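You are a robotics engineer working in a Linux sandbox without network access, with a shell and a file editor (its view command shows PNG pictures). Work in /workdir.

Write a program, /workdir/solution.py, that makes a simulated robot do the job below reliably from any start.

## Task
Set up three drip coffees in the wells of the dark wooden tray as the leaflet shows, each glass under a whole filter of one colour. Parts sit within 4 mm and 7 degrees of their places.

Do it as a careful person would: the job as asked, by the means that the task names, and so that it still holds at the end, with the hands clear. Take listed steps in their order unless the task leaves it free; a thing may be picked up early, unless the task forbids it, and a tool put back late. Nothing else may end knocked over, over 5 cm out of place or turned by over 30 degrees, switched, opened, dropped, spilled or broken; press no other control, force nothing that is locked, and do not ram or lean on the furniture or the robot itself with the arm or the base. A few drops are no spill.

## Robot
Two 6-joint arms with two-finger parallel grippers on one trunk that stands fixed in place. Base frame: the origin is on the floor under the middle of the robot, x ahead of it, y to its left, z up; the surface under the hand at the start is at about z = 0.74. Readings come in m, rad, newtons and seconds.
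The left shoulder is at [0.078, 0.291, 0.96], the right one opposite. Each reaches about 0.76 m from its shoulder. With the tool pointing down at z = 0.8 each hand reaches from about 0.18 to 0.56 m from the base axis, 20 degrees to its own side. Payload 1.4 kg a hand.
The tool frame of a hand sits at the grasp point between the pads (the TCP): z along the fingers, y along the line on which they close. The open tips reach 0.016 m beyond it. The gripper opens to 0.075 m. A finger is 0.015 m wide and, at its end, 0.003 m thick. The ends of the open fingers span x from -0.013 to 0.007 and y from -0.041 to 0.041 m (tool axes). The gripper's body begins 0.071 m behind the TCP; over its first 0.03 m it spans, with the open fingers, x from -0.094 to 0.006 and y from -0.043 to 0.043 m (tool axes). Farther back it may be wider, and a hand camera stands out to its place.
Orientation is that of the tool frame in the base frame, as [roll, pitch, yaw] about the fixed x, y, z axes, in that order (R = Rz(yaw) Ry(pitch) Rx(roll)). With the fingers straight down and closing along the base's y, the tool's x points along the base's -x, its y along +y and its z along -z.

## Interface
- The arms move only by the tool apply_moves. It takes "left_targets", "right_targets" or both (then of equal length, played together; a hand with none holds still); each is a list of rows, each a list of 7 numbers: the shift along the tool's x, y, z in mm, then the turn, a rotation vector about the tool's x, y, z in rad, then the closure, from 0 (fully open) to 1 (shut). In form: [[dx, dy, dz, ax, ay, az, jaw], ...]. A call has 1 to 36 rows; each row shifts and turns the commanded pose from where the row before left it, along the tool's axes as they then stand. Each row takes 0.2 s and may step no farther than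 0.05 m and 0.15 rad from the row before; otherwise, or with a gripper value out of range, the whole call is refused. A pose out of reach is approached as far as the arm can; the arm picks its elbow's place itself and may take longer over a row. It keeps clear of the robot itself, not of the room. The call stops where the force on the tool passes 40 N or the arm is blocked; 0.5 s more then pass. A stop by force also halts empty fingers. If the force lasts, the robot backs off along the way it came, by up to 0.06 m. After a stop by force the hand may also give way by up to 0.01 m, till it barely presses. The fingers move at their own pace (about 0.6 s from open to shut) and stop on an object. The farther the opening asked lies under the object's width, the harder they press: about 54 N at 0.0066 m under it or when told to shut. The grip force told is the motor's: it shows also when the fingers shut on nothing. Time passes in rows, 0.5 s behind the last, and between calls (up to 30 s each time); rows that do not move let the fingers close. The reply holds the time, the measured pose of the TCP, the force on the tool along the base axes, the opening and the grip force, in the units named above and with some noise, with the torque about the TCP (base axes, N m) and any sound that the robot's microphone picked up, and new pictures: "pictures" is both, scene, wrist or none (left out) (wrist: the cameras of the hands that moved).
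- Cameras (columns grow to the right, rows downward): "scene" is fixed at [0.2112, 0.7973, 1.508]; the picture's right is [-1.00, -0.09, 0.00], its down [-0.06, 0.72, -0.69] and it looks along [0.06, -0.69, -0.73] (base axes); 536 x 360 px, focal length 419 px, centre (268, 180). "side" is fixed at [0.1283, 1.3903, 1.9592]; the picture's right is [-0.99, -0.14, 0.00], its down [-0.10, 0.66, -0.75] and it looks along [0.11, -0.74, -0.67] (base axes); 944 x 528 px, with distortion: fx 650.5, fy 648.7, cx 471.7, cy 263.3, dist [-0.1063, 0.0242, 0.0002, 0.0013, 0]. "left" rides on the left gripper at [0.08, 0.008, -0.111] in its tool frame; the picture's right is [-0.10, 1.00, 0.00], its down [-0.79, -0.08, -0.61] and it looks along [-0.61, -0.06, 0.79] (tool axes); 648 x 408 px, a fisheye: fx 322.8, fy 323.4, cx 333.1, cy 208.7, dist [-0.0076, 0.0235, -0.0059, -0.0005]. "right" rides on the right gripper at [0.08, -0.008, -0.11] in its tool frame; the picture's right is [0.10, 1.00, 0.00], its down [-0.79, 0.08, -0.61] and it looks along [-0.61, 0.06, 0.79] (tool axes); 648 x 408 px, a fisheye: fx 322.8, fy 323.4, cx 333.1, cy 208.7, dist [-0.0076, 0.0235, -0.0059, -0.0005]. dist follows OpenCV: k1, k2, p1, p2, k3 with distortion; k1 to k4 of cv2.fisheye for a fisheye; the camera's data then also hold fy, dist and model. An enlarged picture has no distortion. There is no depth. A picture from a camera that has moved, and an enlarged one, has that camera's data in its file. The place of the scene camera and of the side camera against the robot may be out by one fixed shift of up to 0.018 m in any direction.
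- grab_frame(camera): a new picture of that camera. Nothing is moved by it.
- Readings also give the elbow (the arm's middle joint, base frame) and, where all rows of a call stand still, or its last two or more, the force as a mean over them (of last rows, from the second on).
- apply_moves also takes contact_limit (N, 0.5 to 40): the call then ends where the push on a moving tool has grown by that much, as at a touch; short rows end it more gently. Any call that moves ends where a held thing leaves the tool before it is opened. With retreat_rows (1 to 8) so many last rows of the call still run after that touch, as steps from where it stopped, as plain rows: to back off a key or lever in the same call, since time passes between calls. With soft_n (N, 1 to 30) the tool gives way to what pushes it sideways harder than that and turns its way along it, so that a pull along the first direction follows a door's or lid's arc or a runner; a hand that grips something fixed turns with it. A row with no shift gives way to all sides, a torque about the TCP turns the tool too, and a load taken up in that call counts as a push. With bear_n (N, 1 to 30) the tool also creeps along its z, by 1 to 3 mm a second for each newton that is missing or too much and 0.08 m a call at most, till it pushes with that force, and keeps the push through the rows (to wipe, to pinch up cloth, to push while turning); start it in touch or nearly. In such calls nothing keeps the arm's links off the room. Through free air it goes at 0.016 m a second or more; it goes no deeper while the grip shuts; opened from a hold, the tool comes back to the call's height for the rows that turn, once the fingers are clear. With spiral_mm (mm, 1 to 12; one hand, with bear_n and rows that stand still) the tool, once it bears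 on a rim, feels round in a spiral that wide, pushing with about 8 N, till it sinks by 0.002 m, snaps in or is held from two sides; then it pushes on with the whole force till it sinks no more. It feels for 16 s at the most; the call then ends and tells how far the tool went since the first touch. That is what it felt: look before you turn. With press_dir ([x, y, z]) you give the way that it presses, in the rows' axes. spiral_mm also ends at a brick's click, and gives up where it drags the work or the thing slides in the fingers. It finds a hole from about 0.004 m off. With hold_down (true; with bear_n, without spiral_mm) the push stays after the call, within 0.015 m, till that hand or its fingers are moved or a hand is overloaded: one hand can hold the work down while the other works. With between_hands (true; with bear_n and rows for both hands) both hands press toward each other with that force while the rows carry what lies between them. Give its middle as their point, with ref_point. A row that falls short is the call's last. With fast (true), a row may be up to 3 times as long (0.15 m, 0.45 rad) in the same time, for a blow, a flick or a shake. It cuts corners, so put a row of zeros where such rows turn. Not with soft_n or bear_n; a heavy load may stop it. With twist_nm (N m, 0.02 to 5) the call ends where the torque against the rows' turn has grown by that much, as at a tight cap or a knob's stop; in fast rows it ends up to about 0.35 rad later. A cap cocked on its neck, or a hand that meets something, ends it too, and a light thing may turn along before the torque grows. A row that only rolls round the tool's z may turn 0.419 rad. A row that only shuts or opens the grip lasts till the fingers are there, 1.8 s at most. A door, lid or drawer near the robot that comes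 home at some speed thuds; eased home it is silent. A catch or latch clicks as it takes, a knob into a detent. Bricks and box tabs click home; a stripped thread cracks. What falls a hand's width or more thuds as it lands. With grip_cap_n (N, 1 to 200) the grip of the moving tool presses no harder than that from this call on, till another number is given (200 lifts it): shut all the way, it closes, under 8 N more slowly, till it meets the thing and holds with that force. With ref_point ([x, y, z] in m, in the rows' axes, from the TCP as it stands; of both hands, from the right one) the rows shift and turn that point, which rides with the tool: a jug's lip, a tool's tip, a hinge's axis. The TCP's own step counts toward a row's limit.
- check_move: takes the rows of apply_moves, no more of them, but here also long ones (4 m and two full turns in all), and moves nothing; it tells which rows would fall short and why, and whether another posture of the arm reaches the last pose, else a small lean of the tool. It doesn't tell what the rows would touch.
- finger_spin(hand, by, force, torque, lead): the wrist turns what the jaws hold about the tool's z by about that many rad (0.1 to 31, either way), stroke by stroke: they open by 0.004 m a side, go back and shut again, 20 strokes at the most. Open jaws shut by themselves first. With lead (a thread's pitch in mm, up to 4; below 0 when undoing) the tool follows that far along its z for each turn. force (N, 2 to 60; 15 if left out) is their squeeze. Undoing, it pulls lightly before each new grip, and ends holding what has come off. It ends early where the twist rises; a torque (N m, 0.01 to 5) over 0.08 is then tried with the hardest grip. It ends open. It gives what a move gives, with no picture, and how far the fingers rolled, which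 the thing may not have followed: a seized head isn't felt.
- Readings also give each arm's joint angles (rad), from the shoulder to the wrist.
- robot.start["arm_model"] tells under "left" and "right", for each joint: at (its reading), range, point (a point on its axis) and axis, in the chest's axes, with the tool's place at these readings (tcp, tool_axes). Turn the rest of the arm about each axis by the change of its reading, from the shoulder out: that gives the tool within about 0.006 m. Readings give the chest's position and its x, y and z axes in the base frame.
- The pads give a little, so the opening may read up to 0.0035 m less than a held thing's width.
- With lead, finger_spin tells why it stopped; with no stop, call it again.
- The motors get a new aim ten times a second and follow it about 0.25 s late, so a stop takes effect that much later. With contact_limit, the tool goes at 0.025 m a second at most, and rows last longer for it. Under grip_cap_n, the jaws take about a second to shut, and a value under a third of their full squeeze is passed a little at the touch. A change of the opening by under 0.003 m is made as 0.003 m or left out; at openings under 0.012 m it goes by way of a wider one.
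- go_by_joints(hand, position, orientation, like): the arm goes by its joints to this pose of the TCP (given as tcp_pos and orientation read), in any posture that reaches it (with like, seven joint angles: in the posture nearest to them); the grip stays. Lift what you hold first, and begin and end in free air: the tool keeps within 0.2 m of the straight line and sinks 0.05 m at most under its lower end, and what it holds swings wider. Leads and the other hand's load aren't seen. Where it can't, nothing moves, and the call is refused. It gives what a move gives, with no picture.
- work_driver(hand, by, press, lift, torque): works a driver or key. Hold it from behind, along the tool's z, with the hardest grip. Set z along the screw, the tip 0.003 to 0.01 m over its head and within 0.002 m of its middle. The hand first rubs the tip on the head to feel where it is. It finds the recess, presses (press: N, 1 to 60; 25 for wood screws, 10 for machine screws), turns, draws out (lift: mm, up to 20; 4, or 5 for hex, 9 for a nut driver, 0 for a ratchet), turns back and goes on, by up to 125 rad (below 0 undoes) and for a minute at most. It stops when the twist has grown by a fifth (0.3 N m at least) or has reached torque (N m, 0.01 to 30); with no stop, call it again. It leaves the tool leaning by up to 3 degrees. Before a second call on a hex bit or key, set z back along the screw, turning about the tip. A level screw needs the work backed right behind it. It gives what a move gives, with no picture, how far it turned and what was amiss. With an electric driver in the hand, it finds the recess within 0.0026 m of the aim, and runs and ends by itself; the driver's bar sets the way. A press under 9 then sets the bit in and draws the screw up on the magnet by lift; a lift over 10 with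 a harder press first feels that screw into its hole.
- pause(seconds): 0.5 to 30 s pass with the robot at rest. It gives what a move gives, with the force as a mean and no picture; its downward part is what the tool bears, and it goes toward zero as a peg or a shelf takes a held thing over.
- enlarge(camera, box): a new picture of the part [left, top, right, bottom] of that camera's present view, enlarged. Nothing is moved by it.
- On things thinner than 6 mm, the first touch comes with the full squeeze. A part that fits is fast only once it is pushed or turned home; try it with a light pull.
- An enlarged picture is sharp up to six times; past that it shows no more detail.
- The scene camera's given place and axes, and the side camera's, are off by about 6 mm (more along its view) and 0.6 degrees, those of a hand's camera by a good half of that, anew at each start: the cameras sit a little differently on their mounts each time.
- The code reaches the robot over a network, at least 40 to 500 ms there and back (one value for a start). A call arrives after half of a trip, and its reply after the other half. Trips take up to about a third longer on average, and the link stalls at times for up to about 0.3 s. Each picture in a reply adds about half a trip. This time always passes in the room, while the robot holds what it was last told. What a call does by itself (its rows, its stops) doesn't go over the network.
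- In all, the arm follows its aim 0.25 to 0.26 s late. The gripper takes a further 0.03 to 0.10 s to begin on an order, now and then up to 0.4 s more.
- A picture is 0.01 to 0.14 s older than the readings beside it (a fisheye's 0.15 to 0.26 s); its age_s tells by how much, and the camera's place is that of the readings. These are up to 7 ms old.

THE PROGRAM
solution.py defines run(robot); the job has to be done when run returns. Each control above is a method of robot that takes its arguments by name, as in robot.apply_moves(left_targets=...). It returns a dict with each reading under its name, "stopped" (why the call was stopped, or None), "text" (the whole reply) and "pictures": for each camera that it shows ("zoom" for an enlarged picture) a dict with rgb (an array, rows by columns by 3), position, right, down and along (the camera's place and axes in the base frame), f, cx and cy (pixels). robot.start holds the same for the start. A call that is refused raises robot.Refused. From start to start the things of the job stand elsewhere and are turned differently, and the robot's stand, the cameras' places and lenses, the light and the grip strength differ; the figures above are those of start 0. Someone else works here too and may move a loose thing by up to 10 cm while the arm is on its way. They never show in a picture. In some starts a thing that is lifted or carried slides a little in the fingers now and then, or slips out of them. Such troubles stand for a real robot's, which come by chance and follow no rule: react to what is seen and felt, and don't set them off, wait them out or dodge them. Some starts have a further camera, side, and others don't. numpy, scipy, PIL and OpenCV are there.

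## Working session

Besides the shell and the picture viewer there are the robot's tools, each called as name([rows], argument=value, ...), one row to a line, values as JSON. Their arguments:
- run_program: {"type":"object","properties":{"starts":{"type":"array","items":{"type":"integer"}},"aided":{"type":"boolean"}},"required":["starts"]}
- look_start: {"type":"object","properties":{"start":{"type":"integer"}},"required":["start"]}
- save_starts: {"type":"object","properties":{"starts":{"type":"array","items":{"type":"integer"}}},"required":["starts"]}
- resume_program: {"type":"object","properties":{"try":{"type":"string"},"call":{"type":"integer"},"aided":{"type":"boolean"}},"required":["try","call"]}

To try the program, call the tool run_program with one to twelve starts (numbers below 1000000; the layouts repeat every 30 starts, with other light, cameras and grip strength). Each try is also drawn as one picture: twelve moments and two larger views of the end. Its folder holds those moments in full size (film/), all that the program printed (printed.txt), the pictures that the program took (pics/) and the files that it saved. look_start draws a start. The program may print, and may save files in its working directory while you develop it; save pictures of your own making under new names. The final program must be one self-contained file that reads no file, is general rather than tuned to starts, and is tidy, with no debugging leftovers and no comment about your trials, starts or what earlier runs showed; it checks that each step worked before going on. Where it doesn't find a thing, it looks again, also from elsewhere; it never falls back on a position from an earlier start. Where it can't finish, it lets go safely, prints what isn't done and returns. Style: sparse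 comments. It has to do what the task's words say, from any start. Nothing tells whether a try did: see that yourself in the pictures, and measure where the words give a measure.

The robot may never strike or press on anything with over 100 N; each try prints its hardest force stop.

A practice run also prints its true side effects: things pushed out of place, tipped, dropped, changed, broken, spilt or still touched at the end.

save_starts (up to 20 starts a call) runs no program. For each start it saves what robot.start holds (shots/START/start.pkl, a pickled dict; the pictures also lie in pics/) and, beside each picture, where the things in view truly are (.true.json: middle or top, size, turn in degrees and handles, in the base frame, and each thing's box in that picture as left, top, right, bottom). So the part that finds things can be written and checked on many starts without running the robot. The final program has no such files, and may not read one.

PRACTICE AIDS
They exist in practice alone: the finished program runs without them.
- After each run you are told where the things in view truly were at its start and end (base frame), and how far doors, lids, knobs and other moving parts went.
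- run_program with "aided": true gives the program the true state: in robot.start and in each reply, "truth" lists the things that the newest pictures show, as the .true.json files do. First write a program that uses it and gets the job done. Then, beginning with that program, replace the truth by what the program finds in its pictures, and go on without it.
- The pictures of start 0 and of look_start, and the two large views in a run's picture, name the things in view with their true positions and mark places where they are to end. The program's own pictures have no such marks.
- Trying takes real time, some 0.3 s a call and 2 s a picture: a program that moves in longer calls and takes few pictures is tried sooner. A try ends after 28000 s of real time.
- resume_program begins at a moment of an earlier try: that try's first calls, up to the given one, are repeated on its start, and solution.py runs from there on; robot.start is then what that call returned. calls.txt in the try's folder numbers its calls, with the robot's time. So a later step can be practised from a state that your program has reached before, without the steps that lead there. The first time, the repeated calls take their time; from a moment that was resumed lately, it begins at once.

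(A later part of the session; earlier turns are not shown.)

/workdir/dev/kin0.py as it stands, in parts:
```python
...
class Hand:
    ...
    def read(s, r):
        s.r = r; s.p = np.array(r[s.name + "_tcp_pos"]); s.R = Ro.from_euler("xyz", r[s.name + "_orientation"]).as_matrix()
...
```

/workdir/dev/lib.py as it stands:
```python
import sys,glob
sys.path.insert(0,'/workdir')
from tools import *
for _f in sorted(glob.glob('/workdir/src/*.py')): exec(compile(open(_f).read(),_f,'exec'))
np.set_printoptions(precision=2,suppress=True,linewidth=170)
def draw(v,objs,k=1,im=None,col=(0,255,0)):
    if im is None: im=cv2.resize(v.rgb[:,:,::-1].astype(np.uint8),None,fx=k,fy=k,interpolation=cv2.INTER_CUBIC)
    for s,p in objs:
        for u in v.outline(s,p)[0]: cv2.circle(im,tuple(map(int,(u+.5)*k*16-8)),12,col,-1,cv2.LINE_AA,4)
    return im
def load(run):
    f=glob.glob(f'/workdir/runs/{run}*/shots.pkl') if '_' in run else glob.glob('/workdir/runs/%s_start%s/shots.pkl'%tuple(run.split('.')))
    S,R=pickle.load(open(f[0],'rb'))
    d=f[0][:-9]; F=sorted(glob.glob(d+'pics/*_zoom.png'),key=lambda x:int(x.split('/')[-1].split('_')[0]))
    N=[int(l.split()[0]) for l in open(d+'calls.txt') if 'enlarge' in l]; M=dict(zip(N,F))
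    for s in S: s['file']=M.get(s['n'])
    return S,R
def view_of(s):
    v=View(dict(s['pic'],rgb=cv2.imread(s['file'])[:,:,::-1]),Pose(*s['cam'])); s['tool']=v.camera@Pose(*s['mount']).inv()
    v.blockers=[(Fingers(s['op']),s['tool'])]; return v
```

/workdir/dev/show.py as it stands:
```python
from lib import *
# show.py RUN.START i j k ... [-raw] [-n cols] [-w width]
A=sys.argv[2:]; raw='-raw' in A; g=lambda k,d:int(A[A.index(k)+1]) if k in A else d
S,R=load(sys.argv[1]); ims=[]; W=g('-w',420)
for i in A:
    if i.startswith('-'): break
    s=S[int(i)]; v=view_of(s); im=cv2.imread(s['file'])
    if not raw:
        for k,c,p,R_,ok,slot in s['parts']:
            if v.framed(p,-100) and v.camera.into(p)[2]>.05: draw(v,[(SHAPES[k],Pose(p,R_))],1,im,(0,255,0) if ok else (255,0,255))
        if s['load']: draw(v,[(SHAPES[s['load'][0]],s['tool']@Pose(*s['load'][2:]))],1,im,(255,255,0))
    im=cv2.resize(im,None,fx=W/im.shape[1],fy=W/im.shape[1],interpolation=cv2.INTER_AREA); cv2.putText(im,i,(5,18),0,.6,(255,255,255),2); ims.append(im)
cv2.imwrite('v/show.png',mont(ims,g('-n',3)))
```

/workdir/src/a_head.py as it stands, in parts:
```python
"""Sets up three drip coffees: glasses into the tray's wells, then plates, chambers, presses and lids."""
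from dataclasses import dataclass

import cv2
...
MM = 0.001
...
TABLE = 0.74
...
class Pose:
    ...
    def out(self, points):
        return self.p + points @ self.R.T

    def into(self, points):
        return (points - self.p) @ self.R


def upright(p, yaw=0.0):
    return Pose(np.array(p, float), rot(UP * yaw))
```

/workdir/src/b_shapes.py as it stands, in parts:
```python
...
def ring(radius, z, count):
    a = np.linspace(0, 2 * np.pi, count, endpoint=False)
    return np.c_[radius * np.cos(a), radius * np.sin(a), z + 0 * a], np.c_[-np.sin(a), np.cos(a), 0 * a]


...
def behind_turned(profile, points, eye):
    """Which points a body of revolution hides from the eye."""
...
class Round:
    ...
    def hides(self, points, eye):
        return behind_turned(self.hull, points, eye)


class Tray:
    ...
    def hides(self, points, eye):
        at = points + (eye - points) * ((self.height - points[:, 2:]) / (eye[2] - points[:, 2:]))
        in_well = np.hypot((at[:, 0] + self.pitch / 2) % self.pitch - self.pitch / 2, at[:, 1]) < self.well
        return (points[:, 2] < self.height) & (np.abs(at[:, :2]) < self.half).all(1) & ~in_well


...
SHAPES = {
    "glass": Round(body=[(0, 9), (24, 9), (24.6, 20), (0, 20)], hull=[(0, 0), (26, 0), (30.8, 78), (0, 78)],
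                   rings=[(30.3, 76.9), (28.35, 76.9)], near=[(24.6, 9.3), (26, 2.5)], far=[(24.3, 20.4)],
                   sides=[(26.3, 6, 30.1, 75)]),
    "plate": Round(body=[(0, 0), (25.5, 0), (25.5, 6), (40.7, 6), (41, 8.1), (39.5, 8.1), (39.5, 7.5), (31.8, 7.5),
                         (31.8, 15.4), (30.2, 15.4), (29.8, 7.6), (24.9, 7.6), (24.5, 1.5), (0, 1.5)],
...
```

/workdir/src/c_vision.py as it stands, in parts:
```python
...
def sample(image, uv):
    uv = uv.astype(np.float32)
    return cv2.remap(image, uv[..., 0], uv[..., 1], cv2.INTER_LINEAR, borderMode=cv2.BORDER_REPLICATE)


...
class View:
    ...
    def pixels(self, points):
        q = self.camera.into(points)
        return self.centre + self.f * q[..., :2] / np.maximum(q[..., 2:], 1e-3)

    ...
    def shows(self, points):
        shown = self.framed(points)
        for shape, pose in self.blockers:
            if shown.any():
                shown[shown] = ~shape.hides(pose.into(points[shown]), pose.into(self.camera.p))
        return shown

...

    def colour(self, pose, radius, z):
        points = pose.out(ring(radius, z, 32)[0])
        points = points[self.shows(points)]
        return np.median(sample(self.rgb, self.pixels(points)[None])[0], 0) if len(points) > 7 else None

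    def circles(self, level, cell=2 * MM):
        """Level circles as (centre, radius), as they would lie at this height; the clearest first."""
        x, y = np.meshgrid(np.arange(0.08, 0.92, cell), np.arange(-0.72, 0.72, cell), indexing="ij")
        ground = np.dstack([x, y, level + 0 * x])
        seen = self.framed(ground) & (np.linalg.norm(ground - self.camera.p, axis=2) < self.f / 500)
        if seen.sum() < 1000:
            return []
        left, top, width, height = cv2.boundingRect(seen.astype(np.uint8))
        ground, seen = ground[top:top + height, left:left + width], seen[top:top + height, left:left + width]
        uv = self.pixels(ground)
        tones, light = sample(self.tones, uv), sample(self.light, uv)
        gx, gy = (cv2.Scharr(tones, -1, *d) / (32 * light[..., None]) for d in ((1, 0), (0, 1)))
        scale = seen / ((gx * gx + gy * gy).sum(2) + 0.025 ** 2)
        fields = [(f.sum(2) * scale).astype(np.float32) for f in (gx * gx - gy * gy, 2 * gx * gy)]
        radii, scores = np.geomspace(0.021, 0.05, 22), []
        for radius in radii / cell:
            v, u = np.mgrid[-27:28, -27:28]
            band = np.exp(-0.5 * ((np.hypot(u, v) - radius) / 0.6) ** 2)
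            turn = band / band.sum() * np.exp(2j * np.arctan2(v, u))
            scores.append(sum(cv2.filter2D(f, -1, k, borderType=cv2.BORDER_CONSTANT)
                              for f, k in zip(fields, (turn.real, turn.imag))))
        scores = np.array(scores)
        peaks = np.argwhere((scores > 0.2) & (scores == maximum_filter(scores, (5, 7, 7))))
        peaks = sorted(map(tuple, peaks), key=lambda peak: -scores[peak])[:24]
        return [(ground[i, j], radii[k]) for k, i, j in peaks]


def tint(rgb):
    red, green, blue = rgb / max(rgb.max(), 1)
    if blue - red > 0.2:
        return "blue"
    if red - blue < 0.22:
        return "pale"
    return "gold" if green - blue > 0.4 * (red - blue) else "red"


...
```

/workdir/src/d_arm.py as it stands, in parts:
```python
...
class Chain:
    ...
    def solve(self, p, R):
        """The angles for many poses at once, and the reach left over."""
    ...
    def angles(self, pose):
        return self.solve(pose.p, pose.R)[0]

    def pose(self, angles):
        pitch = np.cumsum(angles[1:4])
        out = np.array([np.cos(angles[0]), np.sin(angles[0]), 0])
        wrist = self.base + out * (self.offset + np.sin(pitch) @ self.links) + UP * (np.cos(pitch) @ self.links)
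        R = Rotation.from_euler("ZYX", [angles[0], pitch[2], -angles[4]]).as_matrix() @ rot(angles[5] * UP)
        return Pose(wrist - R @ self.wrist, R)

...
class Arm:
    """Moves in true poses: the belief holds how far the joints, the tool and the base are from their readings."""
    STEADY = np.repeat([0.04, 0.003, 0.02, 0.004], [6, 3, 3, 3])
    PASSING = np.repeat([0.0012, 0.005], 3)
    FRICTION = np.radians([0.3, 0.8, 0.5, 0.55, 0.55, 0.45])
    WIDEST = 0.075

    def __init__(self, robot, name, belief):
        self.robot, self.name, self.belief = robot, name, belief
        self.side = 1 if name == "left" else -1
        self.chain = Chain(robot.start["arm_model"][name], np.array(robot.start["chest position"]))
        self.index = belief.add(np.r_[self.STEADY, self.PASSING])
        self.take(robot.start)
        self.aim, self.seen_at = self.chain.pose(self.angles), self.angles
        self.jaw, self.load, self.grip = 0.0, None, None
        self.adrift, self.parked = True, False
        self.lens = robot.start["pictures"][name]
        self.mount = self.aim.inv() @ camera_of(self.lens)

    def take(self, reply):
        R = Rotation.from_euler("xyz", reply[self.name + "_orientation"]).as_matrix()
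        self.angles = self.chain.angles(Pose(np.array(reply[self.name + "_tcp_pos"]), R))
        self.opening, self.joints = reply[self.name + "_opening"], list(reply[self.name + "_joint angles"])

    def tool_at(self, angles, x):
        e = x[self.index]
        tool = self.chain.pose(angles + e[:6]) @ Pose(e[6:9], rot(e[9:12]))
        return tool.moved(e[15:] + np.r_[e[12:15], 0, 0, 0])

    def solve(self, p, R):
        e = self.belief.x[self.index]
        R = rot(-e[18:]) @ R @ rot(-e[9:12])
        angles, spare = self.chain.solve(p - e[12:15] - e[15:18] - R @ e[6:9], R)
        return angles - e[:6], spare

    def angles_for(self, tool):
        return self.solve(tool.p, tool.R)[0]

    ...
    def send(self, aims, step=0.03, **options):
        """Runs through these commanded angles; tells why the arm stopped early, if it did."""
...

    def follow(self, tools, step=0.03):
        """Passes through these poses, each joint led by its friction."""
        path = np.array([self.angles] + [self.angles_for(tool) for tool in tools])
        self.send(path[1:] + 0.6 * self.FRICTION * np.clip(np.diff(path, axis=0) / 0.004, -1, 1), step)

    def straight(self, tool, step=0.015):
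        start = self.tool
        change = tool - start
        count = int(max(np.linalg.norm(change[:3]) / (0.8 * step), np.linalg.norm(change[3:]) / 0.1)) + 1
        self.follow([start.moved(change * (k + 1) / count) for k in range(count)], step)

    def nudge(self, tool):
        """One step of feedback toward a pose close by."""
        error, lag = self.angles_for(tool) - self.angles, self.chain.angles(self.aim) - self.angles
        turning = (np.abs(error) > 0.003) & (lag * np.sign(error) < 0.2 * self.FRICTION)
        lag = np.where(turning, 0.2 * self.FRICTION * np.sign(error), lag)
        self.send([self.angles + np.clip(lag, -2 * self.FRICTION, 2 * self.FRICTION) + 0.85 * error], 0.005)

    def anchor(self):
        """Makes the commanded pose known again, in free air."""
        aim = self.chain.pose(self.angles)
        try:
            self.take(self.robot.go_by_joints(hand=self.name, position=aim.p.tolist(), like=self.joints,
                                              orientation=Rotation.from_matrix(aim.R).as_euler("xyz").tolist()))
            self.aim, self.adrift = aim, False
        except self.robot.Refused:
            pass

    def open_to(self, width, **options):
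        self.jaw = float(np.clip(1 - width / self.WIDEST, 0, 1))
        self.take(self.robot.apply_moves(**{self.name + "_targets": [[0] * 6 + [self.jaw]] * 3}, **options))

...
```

```bash
cd /workdir && cat dev/desc.py && python3 dev/desc.py 017; grep -n -i -B6 -A6 "STOPPED" runs/013_start48/log.txt runs/013_start51/log.txt | cut -c1-190
```

```text
from lib import *
D=sum([pickle.load(open(f,'rb')) for f in glob.glob(f'runs/{sys.argv[1]}*/desc.pkl')],[])
for sp in sorted({d[1] for d in D}):
  for n in sorted({d[0] for d in D}):
    d=[x for x in D if x[:2]==(n,sp)]; T=[np.array([t[0] for t in x[3]])*1e3 for x in d]; E=np.array([t[1] for x in d for t in x[3]])*1e3
    entry=[flat(t[t[:,2]<6][0]) if (t[:,2]<6).any() else 9 for t in T]
    print('%3.0f'%(sp*1e3),n,'ok %d/%d'%(sum(x[2] for x in d),len(d)),'calls %4.1f'%np.mean([len(t) for t in T]),'entry xy mean %.1f max %.1f'%(np.mean(entry),max(entry)),'xy rms %.1f'%np.sqrt((E[:,:2]**2).sum(1).mean()),'z rms %.1f'%np.sqrt((E[:,2]**2).mean()),'zmin %.1f'%min(t[:,2].min() for t in T),'turn %.1f'%np.degrees(max(t[2] for x in d for t in x[3][-3:])))
  print()
 12 A ok 6/6 calls  7.2 entry xy mean 2.6 max 5.8 xy rms 2.6 z rms 6.4 zmin -5.9 turn 1.5
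 12 B ok 5/6 calls  9.0 entry xy mean 1.5 max 3.0 xy rms 2.4 z rms 5.9 zmin -3.3 turn 1.8
 12 C ok 6/6 calls 11.8 entry xy mean 0.8 max 1.8 xy rms 1.8 z rms 4.2 zmin -7.1 turn 1.0
 12 D ok 5/6 calls 14.0 entry xy mean 1.7 max 4.3 xy rms 2.1 z rms 6.2 zmin -9.6 turn 2.1
 12 I ok 6/6 calls  6.5 entry xy mean 2.6 max 4.7 xy rms 2.1 z rms 6.3 zmin -2.5 turn 1.3

 30 A ok 6/6 calls 10.0 entry xy mean 1.6 max 3.2 xy rms 1.6 z rms 2.7 zmin -5.4 turn 1.2
 30 B ok 6/6 calls  8.2 entry xy mean 0.9 max 2.3 xy rms 0.9 z rms 2.3 zmin -2.6 turn 0.8
 30 C ok 6/6 calls  9.3 entry xy mean 0.5 max 1.1 xy rms 1.1 z rms 1.4 zmin -2.6 turn 0.5
 30 D ok 6/6 calls  8.7 entry xy mean 0.9 max 1.5 xy rms 0.9 z rms 1.8 zmin -1.0 turn 0.9
 30 I ok 6/6 calls 12.3 entry xy mean 0.7 max 1.1 xy rms 1.7 z rms 3.6 zmin -2.2 turn 0.8

 60 A ok 6/6 calls 11.5 entry xy mean 1.4 max 2.5 xy rms 1.4 z rms 1.6 zmin -1.8 turn 0.5
 60 B ok 6/6 calls 10.8 entry xy mean 1.1 max 2.0 xy rms 1.1 z rms 1.9 zmin -1.4 turn 0.7
 60 C ok 6/6 calls 10.7 entry xy mean 0.7 max 1.8 xy rms 1.2 z rms 1.9 zmin -6.1 turn 0.5
 60 D ok 6/6 calls 11.0 entry xy mean 0.8 max 1.7 xy rms 1.1 z rms 1.7 zmin -2.6 turn 0.9
 60 I ok 6/6 calls 13.7 entry xy mean 1.1 max 1.9 xy rms 1.3 z rms 2.5 zmin -3.8 turn 0.5

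120 A ok 6/6 calls  9.5 entry xy mean 1.0 max 1.6 xy rms 1.0 z rms 1.4 zmin -0.7 turn 0.7
120 B ok 6/6 calls  9.7 entry xy mean 0.8 max 1.8 xy rms 1.0 z rms 1.6 zmin -1.3 turn 0.9
120 C ok 6/6 calls  9.5 entry xy mean 0.7 max 1.4 xy rms 0.9 z rms 1.5 zmin -2.2 turn 0.4
120 D ok 6/6 calls 11.2 entry xy mean 1.0 max 1.3 xy rms 1.2 z rms 1.5 zmin 0.2 turn 0.8
120 I ok 6/6 calls  9.7 entry xy mean 0.6 max 1.4 xy rms 1.2 z rms 1.7 zmin -1.6 turn 0.6

200 A ok 6/6 calls 10.2 entry xy mean 0.9 max 1.4 xy rms 1.2 z rms 1.2 zmin -1.9 turn 0.7
200 B ok 6/6 calls  8.7 entry xy mean 0.5 max 0.6 xy rms 0.8 z rms 1.1 zmin -1.9 turn 0.8
200 C ok 6/6 calls 10.8 entry xy mean 0.9 max 1.3 xy rms 1.0 z rms 1.3 zmin -1.8 turn 0.3
200 D ok 6/6 calls  8.3 entry xy mean 0.4 max 0.7 xy rms 0.7 z rms 1.2 zmin -0.7 turn 0.6
200 I ok 6/6 calls 10.8 entry xy mean 0.8 max 1.8 xy rms 1.2 z rms 1.4 zmin 0.2 turn 0.8

runs/013_start48/log.txt-261- 542   789   look 127 r f887 rch
runs/013_start48/log.txt-262- 545   791      fit rch q0.87 s1.00 d[-0.2 -0.0 -0.5] lean0.2
runs/013_start48/log.txt-263- 545   791   look 128 r f838 rch
runs/013_start48/log.txt-264- 557   801   lower True 12 off [-0.5 -0.1  0.1] turn [-0.0  0.2  0.1]
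runs/013_start48/log.txt-265- 561   806      grip True [11.7  0.2 50.8] lean 1.1 axis [-17.0  -0.3]
runs/013_start48/log.txt-266- 561   806  picked True open 57.5
runs/013_start48/log.txt:267: 562   809 STOPPED stopped in row 4 (right hand): the held thing left the tool; the commanded pose is now the measured one
--
runs/013_start51/log.txt-58- 108   173   look 36 l f884 cgl
runs/013_start51/log.txt-59- 111   176      fit cgl q0.59 s1.00 d[-0.2 -0.1 -0.1] lean0.2
runs/013_start51/log.txt-60- 111   176   look 37 l f793 cgl
runs/013_start51/log.txt-61- 118   183   lower True 7 off [-0.8  0.3 -0.0] turn [-0.0  0.1 -0.0]
runs/013_start51/log.txt-62- 122   187      grip True [17.7  0.3 70.9] lean 1.0 axis [-17.2  -0.2]
runs/013_start51/log.txt-63- 122   187  picked True open 61.2
runs/013_start51/log.txt:64: 123   190 STOPPED stopped in row 6 (left hand): the held thing left the tool; the commanded pose is now the measured one
```

```bash
cd /workdir && cat > dev/t1.py <<'EOF'
from lib import *
S,R=load('013.51'); s=S[37]
for t in s['truth']: print(t['name'],t['centre'],t['tilt'])
EOF
python3 dev/t1.py; sed -n 50,70p runs/013_start51/log.txt | cut -c1-150; ls runs/013_start51/film; tail -8 runs/013_start51/calls.txt
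```

```text
coffee tray [0.415, -0.018, 0.749] 0
coffee glass [0.305, 0.218, 0.779] 0
red filter plate [0.507, 0.345, 0.772] 0
red filter chamber [0.278, -0.479, 0.768] 0
red filter press [0.272, -0.022, 0.756] 0
red filter lid [0.445, -0.295, 0.754] 0
coffee glass [0.431, 0.096, 0.79] 0
gold filter plate [0.627, 0.337, 0.772] 0
gold filter chamber [0.265, -0.181, 0.768] 0
gold filter press [0.323, -0.387, 0.756] 0
gold filter lid [0.489, -0.452, 0.754] 0
coffee glass [0.574, 0.144, 0.779] 0
blue filter plate [0.387, 0.354, 0.772] 0
blue filter chamber [0.291, -0.292, 0.768] 0
blue filter press [0.259, 0.065, 0.756] 0
blue filter lid [0.591, -0.453, 0.754] 0
  87   149   look 33 l f731 wtr
  97   159   lower True 10 off [-1.2  0.9 -0.6] turn [0.2 0.5 0.1]
 101   164   look 34 l f896 
 101   164      fit cgl q0.67 s0.94 d[-1.3 -0.7 -0.3] lean0.3
 101   164  placed clear glass truth (array([431.0,  96.0, 751.0]), 0) 
 101   164 PICK clear glass left tilt 0.3 cost 0.0 slot 1 spot None
 105   169   look 35 l f359 cgl bpl bpr cgl rpl rpr wtr cgl gpl
 108   173      fit cgl q0.65 s1.00 d[ 0.3 -0.3 -0.4] lean0.2
 108   173   look 36 l f884 cgl
 111   176      fit cgl q0.59 s1.00 d[-0.2 -0.1 -0.1] lean0.2
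 111   176   look 37 l f793 cgl
 118   183   lower True 7 off [-0.8  0.3 -0.0] turn [-0.0  0.1 -0.0]
 122   187      grip True [17.7  0.3 70.9] lean 1.0 axis [-17.2  -0.2]
 122   187  picked True open 61.2
 123   190 STOPPED stopped in row 6 (left hand): the held thing left the tool; the commanded pose is now the measured one
00_0s.png
01_17s.png
02_35s.png
03_51s.png
04_65s.png
05_75s.png
06_105s.png
07_122s.png
08_138s.png
09_154s.png
10_182s.png
11_195s.png
118 182.6 s apply_moves
119 184.7 s apply_moves
120 186.0 s apply_moves
121 187.2 s pause
122 187.3 s enlarge
123 189.6 s apply_moves
124 194.2 s apply_moves
125 195.1 s go_by_joints
```

View /workdir/runs/013_start51/film.png

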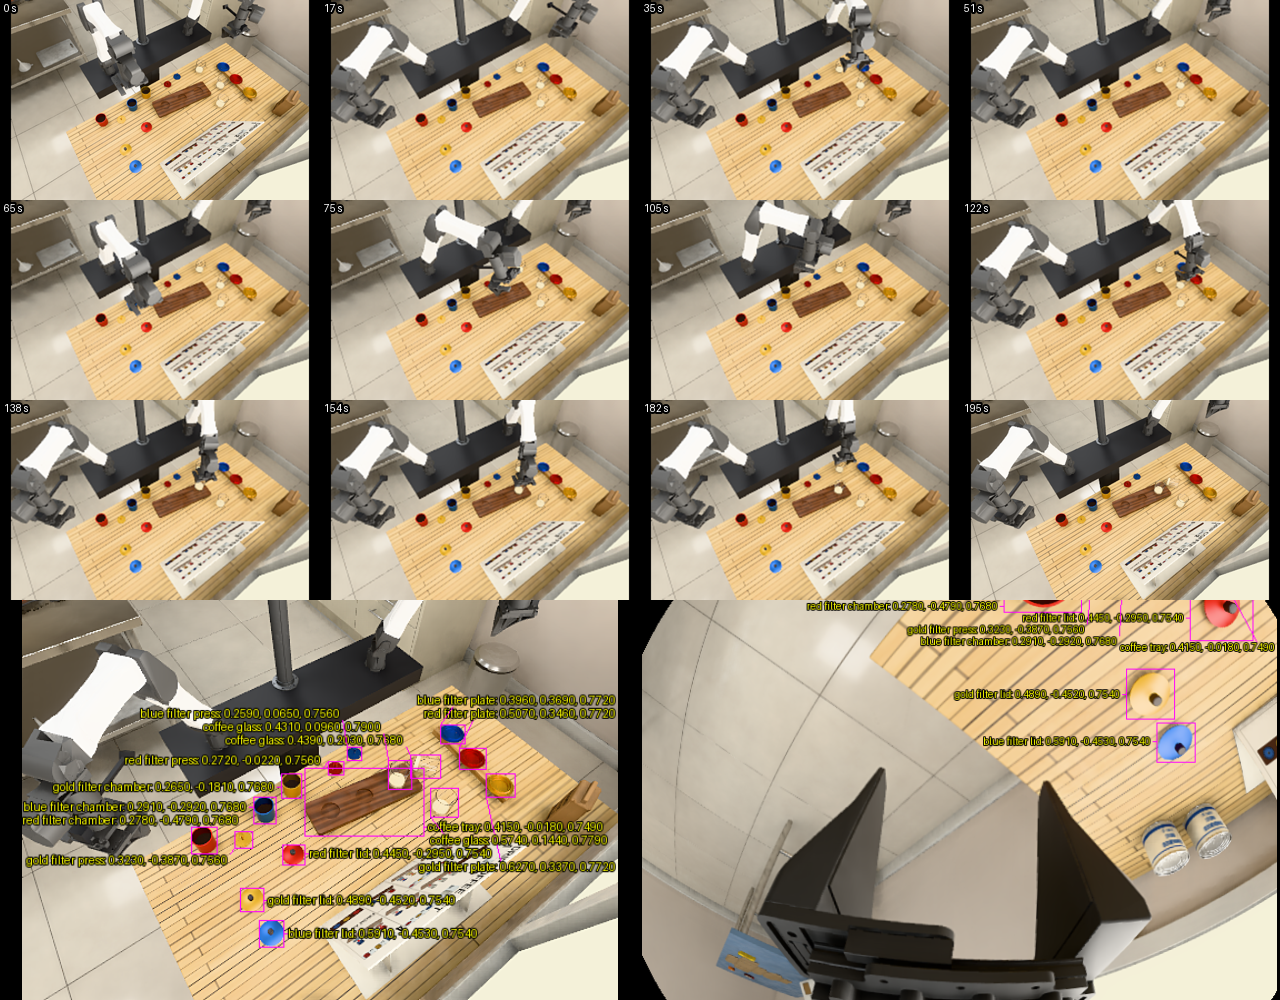

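```bash
cd /workdir && for k in glass plate chamber press lid; do echo == $k; grep -h -B1 "placed .* $k" runs/013*/log.txt | grep -v '^--' | paste - - | sed -e 's/  */ /g' -e 's/truth (array//' | cut -d' ' -f4- | sed 's/\t.*placed/ |/' | head -14| cut -c1-170; done; python3 --version
```

```text
== glass
fit cgl q0.68 s0.95 d[-0.1 -0.2 -0.4] lean0.1 | clear glass ([415.0, 69.0, 751.0]), 0) 
fit cgl q0.66 s0.94 d[ 0.1 0.3 -0.2] lean0.2 | clear glass ([414.0, -46.0, 751.0]), 0) 
fit cgl q0.68 s0.94 d[-0.4 -0.0 0.3] lean0.4 | clear glass ([ 412.0, -162.0, 751.0]), 0) 
fit cgl q0.68 s0.93 d[-0.5 1.1 -0.3] lean0.3 | clear glass ([486.0, 61.0, 751.0]), 0) 
fit cgl q0.65 s0.95 d[ 0.4 0.0 -0.4] lean0.3 | clear glass ([485.0, -55.0, 751.0]), 0) 
fit cgl q0.62 s0.92 d[-0.7 0.4 0.5] lean0.2 | clear glass ([ 482.0, -172.0, 751.0]), 0) 
fit cgl q0.69 s1.00 d[ 1.0 -0.4 -0.2] lean0.1 | clear glass ([555.0, 134.0, 751.0]), 0) 
fit cgl q0.67 s1.00 d[ 0.5 -1.3 0.4] lean0.4 | clear glass ([514.0, 28.0, 751.0]), 0) 
fit cgl q0.61 s1.00 d[ 0.0 -0.9 -1.1] lean0.2 | clear glass ([473.0, -80.0, 751.0]), 0) 
fit cgl q0.70 s0.94 d[-0.4 -0.6 -0.3] lean0.1 | clear glass ([517.0, 94.0, 751.0]), 0) 
fit cgl q0.64 s0.93 d[-0.6 -0.3 0.0] lean0.4 | clear glass ([ 548.0, -133.0, 751.0]), 0) 
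fit cgl q0.62 s1.00 d[ 2.8 -1.2 -0.5] lean0.5 | clear glass ([535.0, -20.0, 751.0]), 0) 
fit cgl q0.68 s0.95 d[-0.3 -0.3 -0.3] lean0.2 | clear glass ([430.0, 64.0, 751.0]), 0) 
fit cgl q0.70 s0.94 d[-0.7 0.0 -0.7] lean0.3 | clear glass ([429.0, -51.0, 751.0]), 0) 
== plate
fit rpl q0.82 s1.00 d[-0.5 -0.4 0.8] lean0.3 | red plate ([414.0, 69.0, 823.0]), 0) true rel [-1.0 1.0 72.0] est rel [-0.2 -0.7 72.1]
fit gpl q0.76 s1.00 d[-0.3 -1.1 1.0] lean0.1 | gold plate ([413.0, -47.0, 823.0]), 0) true rel [-1.0 -1.0 72.0] est rel [-0.0 -1.3 72.2]
fit bpl q0.75 s1.00 d[-0.2 0.0 0.4] lean0.3 | blue plate ([ 411.0, -161.0, 823.0]), 0) true rel [-1.0 1.0 72.0] est rel [-0.2 -0.1 72.1]
fit rpl q0.85 s1.00 d[ 0.4 -0.4 1.4] lean0.1 | red plate ([486.0, 60.0, 823.0]), 0) true rel [ 0.0 -1.0 72.0] est rel [ 0.9 -0.6 72.3]
fit gpl q0.75 s1.00 d[0.3 1.1 0.8] lean0.3 | gold plate ([485.0, -54.0, 823.0]), 0) true rel [ 0.0 2.0 72.0] est rel [ 0.6 0.8 72.2]
fit bpl q0.76 s1.00 d[ 0.2 -0.3 0.9] lean0.4 | blue plate ([ 482.0, -172.0, 823.0]), 0) true rel [ 0.0 0.0 72.0] est rel [ 0.1 -0.8 72.3]
fit rpl q0.84 s1.00 d[-0.6 -0.3 1.0] lean0.1 | red plate ([554.0, 134.0, 823.0]), 0) true rel [-1.0 0.0 72.0] est rel [-0.2 -0.4 72.2]
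fit bpl q0.81 s1.00 d[-0.4 -1.3 0.1] lean0.2 | blue plate ([472.0, -81.0, 823.0]), 0) true rel [-1.0 -1.0 72.0] est rel [-0.3 -1.3 72.1]
fit gpl q0.65 s1.00 d[-0.6 -0.1 1.0] lean0.2 | gold plate ([514.0, 28.0, 823.0]), 0) true rel [ 0.0 0.0 72.0] est rel [ 0.0 -0.2 72.3]
fit rpl q0.81 s1.00 d[ 0.1 -0.4 1.2] lean0.1 | red plate ([517.0, 93.0, 823.0]), 0) true rel [ 0.0 -1.0 72.0] est rel [ 0.7 -0.5 72.3]
fit gpl q0.72 s1.00 d[ 0.3 -0.3 0.7] lean0.2 | gold plate ([535.0, -20.0, 823.0]), 0) true rel [ 0.0 0.0 72.0] est rel [ 0.6 -0.5 72.2]
fit bpl q0.84 s1.00 d[0.5 1.7 1.5] lean0.4 | blue plate ([359.0, 134.0, 740.0]), 0) 
fit bpl q0.85 s1.00 d[0.5 0.5 0.7] lean0.1 | blue plate ([ 548.0, -133.0, 823.0]), 0) true rel [ 0.0 0.0 72.0] est rel [ 0.7 0.6 72.1]
fit rpl q0.79 s1.00 d[-0.2 0.3 -0.4] lean0.3 | red plate ([430.0, 65.0, 823.0]), 0) true rel [ 0.0 1.0 72.0] est rel [-0.3 0.3 71.9]
== chamber
fit bch q0.87 s1.00 d[0.3 0.5 0.2] lean0.4 | blue chamber ([ 412.0, -160.0, 831.0]), 0) true rel [1.0 1.0 8.0] est rel [0.3 0.6 7.6]
fit rch q0.83 s0.93 d[-0.9 0.1 0.6] lean0.5 | red chamber ([414.0, 70.0, 831.0]), 0) true rel [0.0 1.0 8.0] est rel [-0.8 0.5 7.7]
fit gch q0.80 s0.92 d[-1.2 -1.1 0.9] lean0.3 | gold chamber ([413.0, -47.0, 831.0]), 0) true rel [0.0 0.0 8.0] est rel [-0.5 -0.8 7.8]
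fit gch q0.80 s1.00 d[1.8 1.6 0.9] lean0.7 | gold chamber ([515.0, 30.0, 831.0]), 0) true rel [1.0 1.0 8.0] est rel [2.3 2.1 7.7]
fit bch q0.85 s0.92 d[-1.3 0.6 1.4] lean0.1 | blue chamber ([ 548.0, -132.0, 831.0]), 0) true rel [1.0 1.0 8.0] est rel [-0.6 0.9 7.9]
fit gch q0.82 s0.90 d[-1.4 -0.1 1.5] lean0.3 | gold chamber ([537.0, -19.0, 831.0]), 0) true rel [1.0 1.0 8.0] est rel [-0.8 0.4 7.9]
fit rch q0.87 s0.88 d[-0.8 -0.3 -0.1] lean0.2 | red chamber ([517.0, 95.0, 831.0]), 0) true rel [0.0 1.0 8.0] est rel [-0.9 -0.3 7.6]
fit rch q0.81 s0.89 d[-1.5 -2.0 1.4] lean0.2 | red chamber ([429.0, 65.0, 831.0]), 0) true rel [-1.0 0.0 8.0] est rel [-1.2 -1.6 7.8]
fit bch q0.84 s0.94 d[0.6 0.4 0.2] lean0.2 | blue chamber ([ 429.0, -165.0, 831.0]), 0) true rel [0.0 1.0 8.0] est rel [0.1 0.2 7.6]
fit gch q0.78 s0.91 d[-0.4 -0.7 1.7] lean0.2 | gold chamber ([430.0, -49.0, 831.0]), 0) true rel [0.0 1.0 8.0] est rel [-0.0 -0.3 8.0]
fit gch q0.72 s1.00 d[-0.2 -0.0 1.6] lean0.2 | gold chamber ([480.0, -48.0, 831.0]), 0) true rel [0.0 1.0 8.0] est rel [0.3 0.3 7.9]
fit bch q0.85 s0.93 d[-0.9 -0.1 0.3] lean0.4 | blue chamber ([ 478.0, -166.0, 831.0]), 0) true rel [0.0 0.0 8.0] est rel [-0.8 0.0 7.6]
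fit rch q0.84 s0.94 d[0.1 0.3 0.2] lean0.5 | red chamber ([479.0, 68.0, 831.0]), 0) true rel [0.0 1.0 8.0] est rel [-0.1 0.5 7.6]
fit gch q0.78 s0.89 d[-2.4 -1.4 1.4] lean0.3 | gold chamber ([448.0, -55.0, 831.0]), 0) true rel [0.0 0.0 8.0] est rel [-1.6 -1.0 7.9]
== press
fit bpr q0.84 s0.50 d[-1.3 -0.3 2.7] lean0.5 | blue press ([ 414.0, -159.0, 853.0]), 0) true rel [ 1.0 0.0 22.0] est rel [ 0.3 0.5 22.2]
fit gpr q0.74 s0.50 d[-0.4 -1.9 3.3] lean0.9 | gold press ([416.0, -47.0, 853.0]), 0) true rel [ 1.0 0.0 22.0] est rel [ 1.5 -0.0 22.3]
fit rpr q0.78 s0.41 d[-0.1 0.4 2.7] lean0.9 | red press ([418.0, 68.0, 853.0]), 0) true rel [ 1.0 -1.0 22.0] est rel [ 2.1 -1.2 22.3]
fit rpr q0.83 s0.44 d[-1.1 1.5 2.8] lean0.7 | red press ([520.0, 95.0, 853.0]), 0) true rel [ 0.0 0.0 22.0] est rel [ 0.9 0.3 22.2]
fit bpr q0.65 s0.62 d[-3.1 -1.5 3.3] lean0.9 | blue press ([ 549.0, -132.0, 853.0]), 0) true rel [ 0.0 0.0 22.0] est rel [-0.7 -0.5 22.5]
fit gpr q0.56 s0.62 d[-2.7 -2.4 4.3] lean1.4 | gold press ([538.0, -18.0, 853.0]), 0) true rel [ 1.0 1.0 22.0] est rel [ 0.0 0.1 21.9]
fit bpr q0.60 s0.69 d[-3.2 -1.8 3.6] lean0.8 | blue press ([ 428.0, -166.0, 853.0]), 0) true rel [-1.0 0.0 22.0] est rel [-1.1 -0.9 22.5]
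fit gpr q0.77 s0.49 d[-2.3 -1.4 4.1] lean1.2 | gold press ([431.0, -48.0, 853.0]), 0) true rel [ 0.0 1.0 22.0] est rel [ 0.5 0.9 22.3]
fit rpr q0.68 s0.50 d[-2.1 2.5 3.1] lean1.0 | red press ([431.0, 65.0, 853.0]), 0) true rel [ 0.0 1.0 22.0] est rel [ 0.2 0.7 22.4]
fit rpr q0.82 s0.50 d[-1.0 0.9 2.8] lean0.5 | red press ([481.0, 67.0, 853.0]), 0) true rel [ 1.0 0.0 22.0] est rel [ 0.8 -0.2 22.2]
fit bpr q0.80 s0.50 d[-1.8 -0.5 3.3] lean0.5 | blue press ([ 479.0, -165.0, 853.0]), 0) true rel [ 1.0 0.0 22.0] est rel [ 0.6 0.5 22.3]
fit gpr q0.79 s0.47 d[-2.0 -1.3 4.1] lean0.9 | gold press ([482.0, -46.0, 853.0]), 0) true rel [ 0.0 1.0 22.0] est rel [ 1.0 0.8 22.3]
fit gpr q0.81 s0.50 d[-1.6 -2.0 4.7] lean1.2 | gold press ([450.0, -55.0, 853.0]), 0) true rel [ 0.0 -1.0 22.0] est rel [ 1.4 0.4 22.4]
fit bpr None | blue press ([ 449.0, -172.0, 886.0]), 13) true rel [-10.0 11.0 62.0] est rel [ 0.0 0.0 22.0]
== lid
fit gli q0.57 s1.00 d[1.6 2.3 0.2] lean0.6 | gold lid ([416.0, -44.0, 881.0]), 0) true rel [ 1.0 1.0 50.0] est rel [ 1.6 2.2 49.9]
fit bli q0.79 s1.00 d[ 0.3 -0.1 -1.1] lean0.2 | blue lid ([ 413.0, -160.0, 881.0]), 0) true rel [ 0.0 -1.0 50.0] est rel [-0.1 -0.3 49.6]
fit bli q0.68 s1.00 d[ 0.6 0.6 -1.1] lean0.2 | blue lid ([ 548.0, -132.0, 881.0]), 0) true rel [-1.0 0.0 50.0] est rel [ 0.0 0.3 49.6]
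fit gli q0.60 s1.00 d[1.2 1.2 0.6] lean0.6 | gold lid ([537.0, -17.0, 881.0]), 0) true rel [ 0.0 1.0 50.0] est rel [ 1.4 1.4 49.9]
fit rli q0.61 s1.00 d[ 0.0 -0.3 0.3] lean0.1 | red lid ([518.0, 95.0, 881.0]), 0) true rel [-1.0 1.0 50.0] est rel [ 0.1 -0.3 49.9]
fit bli q0.76 s1.00 d[ 0.2 -0.0 -0.6] lean0.3 | blue lid ([ 428.0, -166.0, 881.0]), 0) true rel [-1.0 0.0 50.0] est rel [-0.0 -0.1 49.7]
fit gli None | gold lid ([431.0, -49.0, 881.0]), 0) true rel [ 0.0 0.0 50.0] est rel [-0.0 -0.0 49.8]
fit rli q0.60 s1.00 d[0.3 0.8 1.3] lean1.5 | red lid ([431.0, 65.0, 881.0]), 0) true rel [ 0.0 0.0 50.0] est rel [ 0.8 1.3 50.1]
fit gli q0.50 s1.00 d[-0.1 0.1 0.4] lean0.6 | gold lid ([481.0, -47.0, 881.0]), 0) true rel [-1.0 1.0 50.0] est rel [ 0.1 0.2 49.9]
fit bli q0.73 s1.00 d[ 0.5 0.3 -0.0] lean0.3 | blue lid ([ 476.0, -166.0, 881.0]), 0) true rel [-1.0 0.0 50.0] est rel [ 0.5 0.3 49.8]
fit rli q0.60 s1.00 d[1.4 1.5 0.3] lean0.3 | red lid ([479.0, 68.0, 881.0]), 0) true rel [ 0.0 0.0 50.0] est rel [ 1.4 1.5 49.9]
fit gli q0.52 s1.00 d[-0.2 0.3 0.1] lean0.7 | gold lid ([449.0, -54.0, 881.0]), 0) true rel [-1.0 0.0 50.0] est rel [-0.2 0.3 49.9]
fit bli None | blue lid ([ 318.0, -105.0, 740.0]), 0) true rel [-141.0 77.0 -85.0] est rel [ 0.0 0.0 49.8]
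fit rli q0.68 s0.91 d[ 1.1 1.8 -0.1] lean0.3 | red lid ([453.0, 59.0, 881.0]), 0) true rel [ 0.0 0.0 50.0] est rel [ 1.0 1.7 49.8]
Python 3.13.15
```

```bash
cd /workdir && cat > dev/t1.py <<'EOF'
from lib import *
S,R=load('013.41'); I=[i for i,s in enumerate(S) if i and S[i-1]['load'] and not s['load']]
print(*I)
EOF
I=$(python3 dev/t1.py); python3 dev/show.py 013.41 $I -n 5 -w 300
```

```text
(no output)
```

View /workdir/v/show.png

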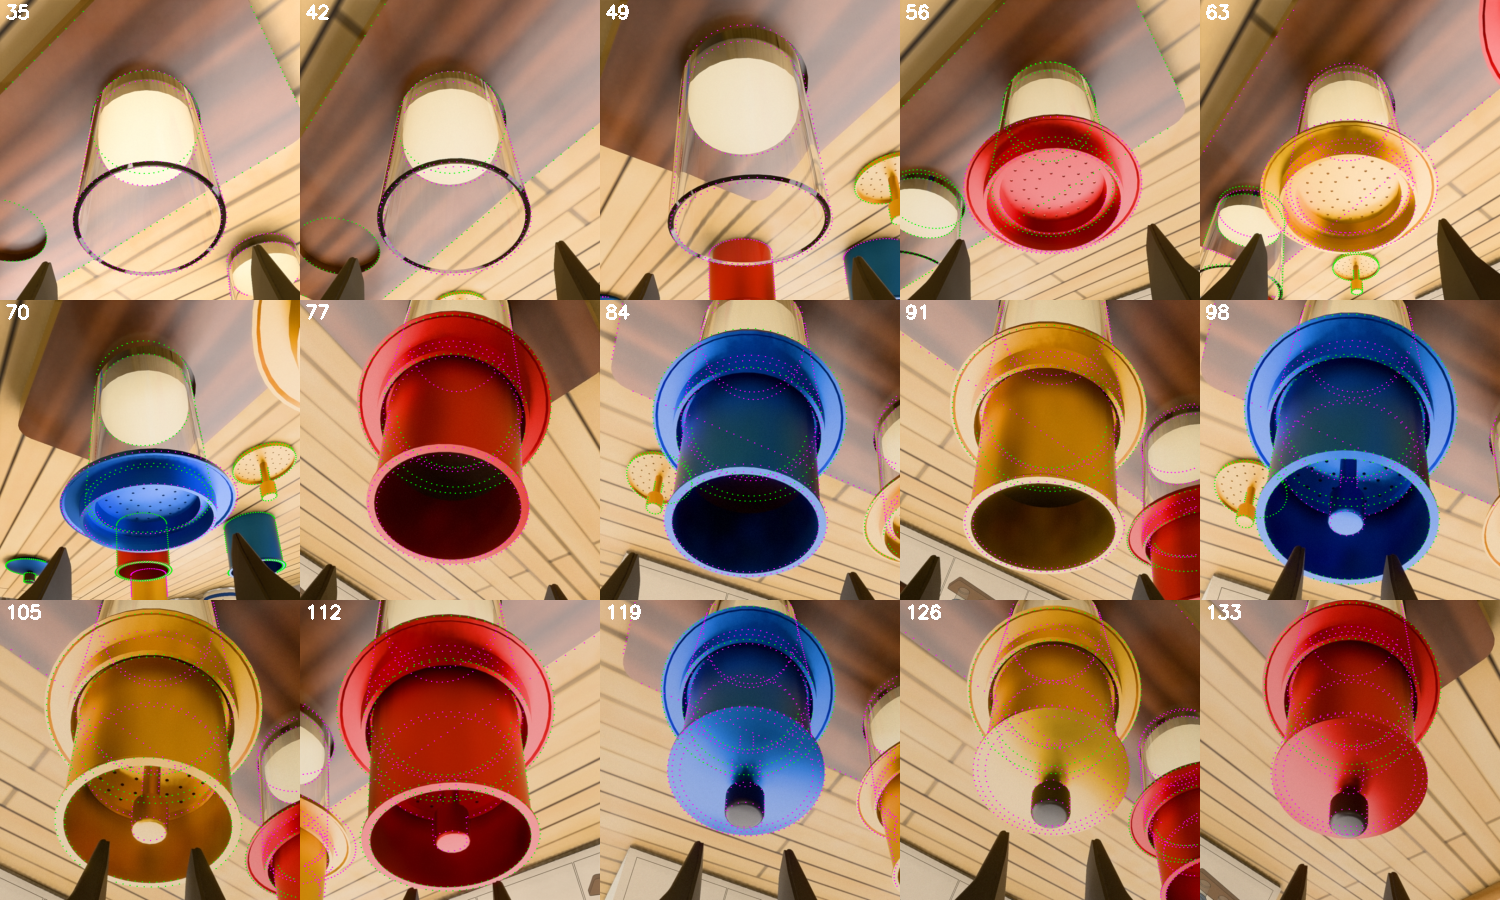

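```bash
cd /workdir && cp -r src /tmp/src_old && python3 - <<'EOF'
import re
def sub(f,a,b,cnt=1):
    s=open(f).read(); assert a in s,(f,a); open(f,'w').write(s.replace(a,b,cnt))
def cut(f,a,b,new):
    s=open(f).read(); i=s.index(a); j=s.index(b,i) if b else len(s); open(f,'w').write(s[:i]+new+s[j:])

# ---- head
sub('src/a_head.py','from dataclasses import dataclass\n','from contextlib import suppress\nfrom dataclasses import dataclass, replace\nfrom functools import cached_property\n')

# ---- vision
f='src/c_vision.py'
cut(f,'    def colour(self, pose, radius, z):','    def circles(','''    def paint(self, points):
        points = points[self.shows(points)]
        return sample(self.rgb, self.pixels(points)[None])[0] if len(points) > 5 else np.zeros((0, 3))

    @cached_property
    def wood(self):
        """The colour of the table top, which all other colours are measured against."""
        rgb = self.paint(np.mgrid[0.2:0.7:0.013, -0.55:0.55:0.013, TABLE:1].reshape(3, -1).T)
        return np.median(rgb[rgb.sum(1) >= np.median(rgb.sum(1))], 0) if len(rgb) > 10 else None

    def shades(self, points):
        """Lightness, greenness and blueness at the points in view."""
        rgb = self.paint(points)
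        red, green, blue = np.log((rgb + 12) / (self.wood + 12)).T
        return rgb.sum(1) / self.wood.sum(), green - red, blue - red

''')
cut(f,'def tint(rgb):',None,'''PATCHES = {  # rings in mm on a part's body, and on what is dark in it
    "glass": ([(8, 20.5), (16, 20.5)], []),
    "plate": ([(36, 8.3), (27, 8), (15, 2)], []),
    "chamber": ([(27.9, 15), (27.9, 30), (27.9, 45), (28, 56.3)], [(8, 56), (16, 56)]),
    "press": ([(12, 2), (19, 2)], []),
    "lid": ([(17, 10), (25, 8.8)], [(3, 28), (7.5, 22)])}
UNCLEAR = "unclear"


def colour_of(view, kind, pose):
    """The colour of a part of this kind at this pose, or None if the picture there is unlike it."""
    def shades(rings):
        points = np.vstack([ring(r * MM, z * MM, 32)[0] for r, z in rings])
        return view.shades(pose.out(points[~behind_turned(SHAPES[kind].body, points, pose.into(view.camera.p))]))

    if view.wood is None:
        return UNCLEAR
    body, core = PATCHES[kind]
    (light, green, blue), inner = shades(body), shades(core or body)[0]
    if min(len(light), len(inner)) < 6:
        return UNCLEAR
    if kind == "glass":
        return "clear" if np.median(light) > 0.98 and np.median(blue) > 0.03 else None
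    if (np.median(light) < 0.2 or kind == "chamber" and np.median(inner) > 0.27
            or kind == "lid" and np.percentile(inner, 20) > 0.7 * np.median(light)):
        return None
    return "blue" if np.mean(blue > 0.35) > 0.3 else "red" if np.mean(green < 0.2 * blue - 0.17) > 0.35 else "gold"


def on_wood(view, kind, pose):
    """Whether the table shows round a part; it does not round a picture on the leaflet."""
    points = np.vstack([ring(SHAPES[kind].radius + gap, 0, 32)[0] for gap in (0.012, 0.024)])
    light, green, blue = view.shades(pose.out(points[~SHAPES[kind].hides(points, pose.into(view.camera.p))]))
    return np.sum((light > 0.5) & (np.abs(green) < 0.15) & (np.abs(blue) < 0.22)) >= 0.3 * len(light)
''')

# ---- arm
f='src/d_arm.py'
sub(f,'''    FRICTION = np.radians([0.3, 0.8, 0.5, 0.55, 0.55, 0.45])
''','''    FRICTION = np.radians([0.3, 0.8, 0.5, 0.55, 0.55, 0.45])
    PLAY = np.radians([0.3, 1.1, 0.3, 0.5, 0.5, 0.5])  # what a joint needs extra to turn back
''')
sub(f,'''        self.adrift, self.parked = True, False
''','''        self.way, self.adrift, self.parked = np.ones(6), True, False
''')
cut(f,'    def follow(self','    def straight(','''    def follow(self, tools, step=0.03):
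        """Passes through these poses, each joint led by its friction."""
        path = np.array([self.angles] + [self.angles_for(tool) for tool in tools])
        turns = np.diff(path, axis=0)
        for turn in turns:
            self.way = np.where(np.abs(turn) > 0.0015, np.sign(turn), self.way)
        self.send(path[1:] + 0.6 * self.FRICTION * np.clip(turns / 0.004, -1, 1), step)

''')
cut(f,'    def nudge(self','    def anchor(','''    def nudge(self, point, goal):
        """One step of feedback that brings a point of the tool, with the tool's axes, to a pose close by."""
        def at(angles):
            return self.tool_at(angles, self.belief.x) @ upright(point)

        now, weights = at(self.angles), 1 / np.array([0.0005, 0.0005, 0.001, 0.003, 0.003, 0.003])
        slope = np.array([(at(self.angles + step) - now) * weights for step in 1e-5 * np.eye(6)]) / 1e-5
        turn = np.linalg.solve(slope @ slope.T + np.eye(6) / 0.03 ** 2, slope @ (weights * (goal - now)))
        back = turn * self.way < -0.0015
        self.way = np.where(back, -self.way, self.way)
        lag = self.chain.angles(self.aim) - self.angles + back * self.way * self.PLAY
        self.send([self.angles + np.clip(lag, -0.06, 0.06) + 0.85 * turn], 0.005)

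''')
cut(f,'        try:\n            self.take(self.robot.go_by','    def open_to','''        with suppress(self.robot.Refused):
            self.take(self.robot.go_by_joints(hand=self.name, position=aim.p.tolist(), like=self.joints,
                                              orientation=Rotation.from_matrix(aim.R).as_euler("xyz").tolist()))
            self.aim, self.adrift = aim, False

''')
EOF
grep -n "adrift\|parked" src/*.py
```

```text
src/d_arm.py:118:        self.way, self.adrift, self.parked = np.ones(6), True, False
src/d_arm.py:166:            self.aim, self.parked = reached[-1], False
src/d_arm.py:168:                self.aim, self.adrift = self.chain.pose(self.angles), True
src/d_arm.py:204:            self.aim, self.adrift = aim, False
src/g_job.py:67:        if not arm.parked:
src/g_job.py:68:            arm.parked = True
src/g_job.py:69:            others = [other.parked for other in self.arms]
src/g_job.py:71:                other.parked = True
src/g_job.py:75:                for other, parked in zip(self.arms, others):
src/g_job.py:76:                    other.parked = parked and other is not arm
src/g_job.py:77:            if arm.adrift:
src/g_job.py:79:            arm.parked = True
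src/g_job.py:120:            arm = min(self.arms, key=lambda arm: flat(p - arm.chain.base) + 0.05 * arm.parked)
```

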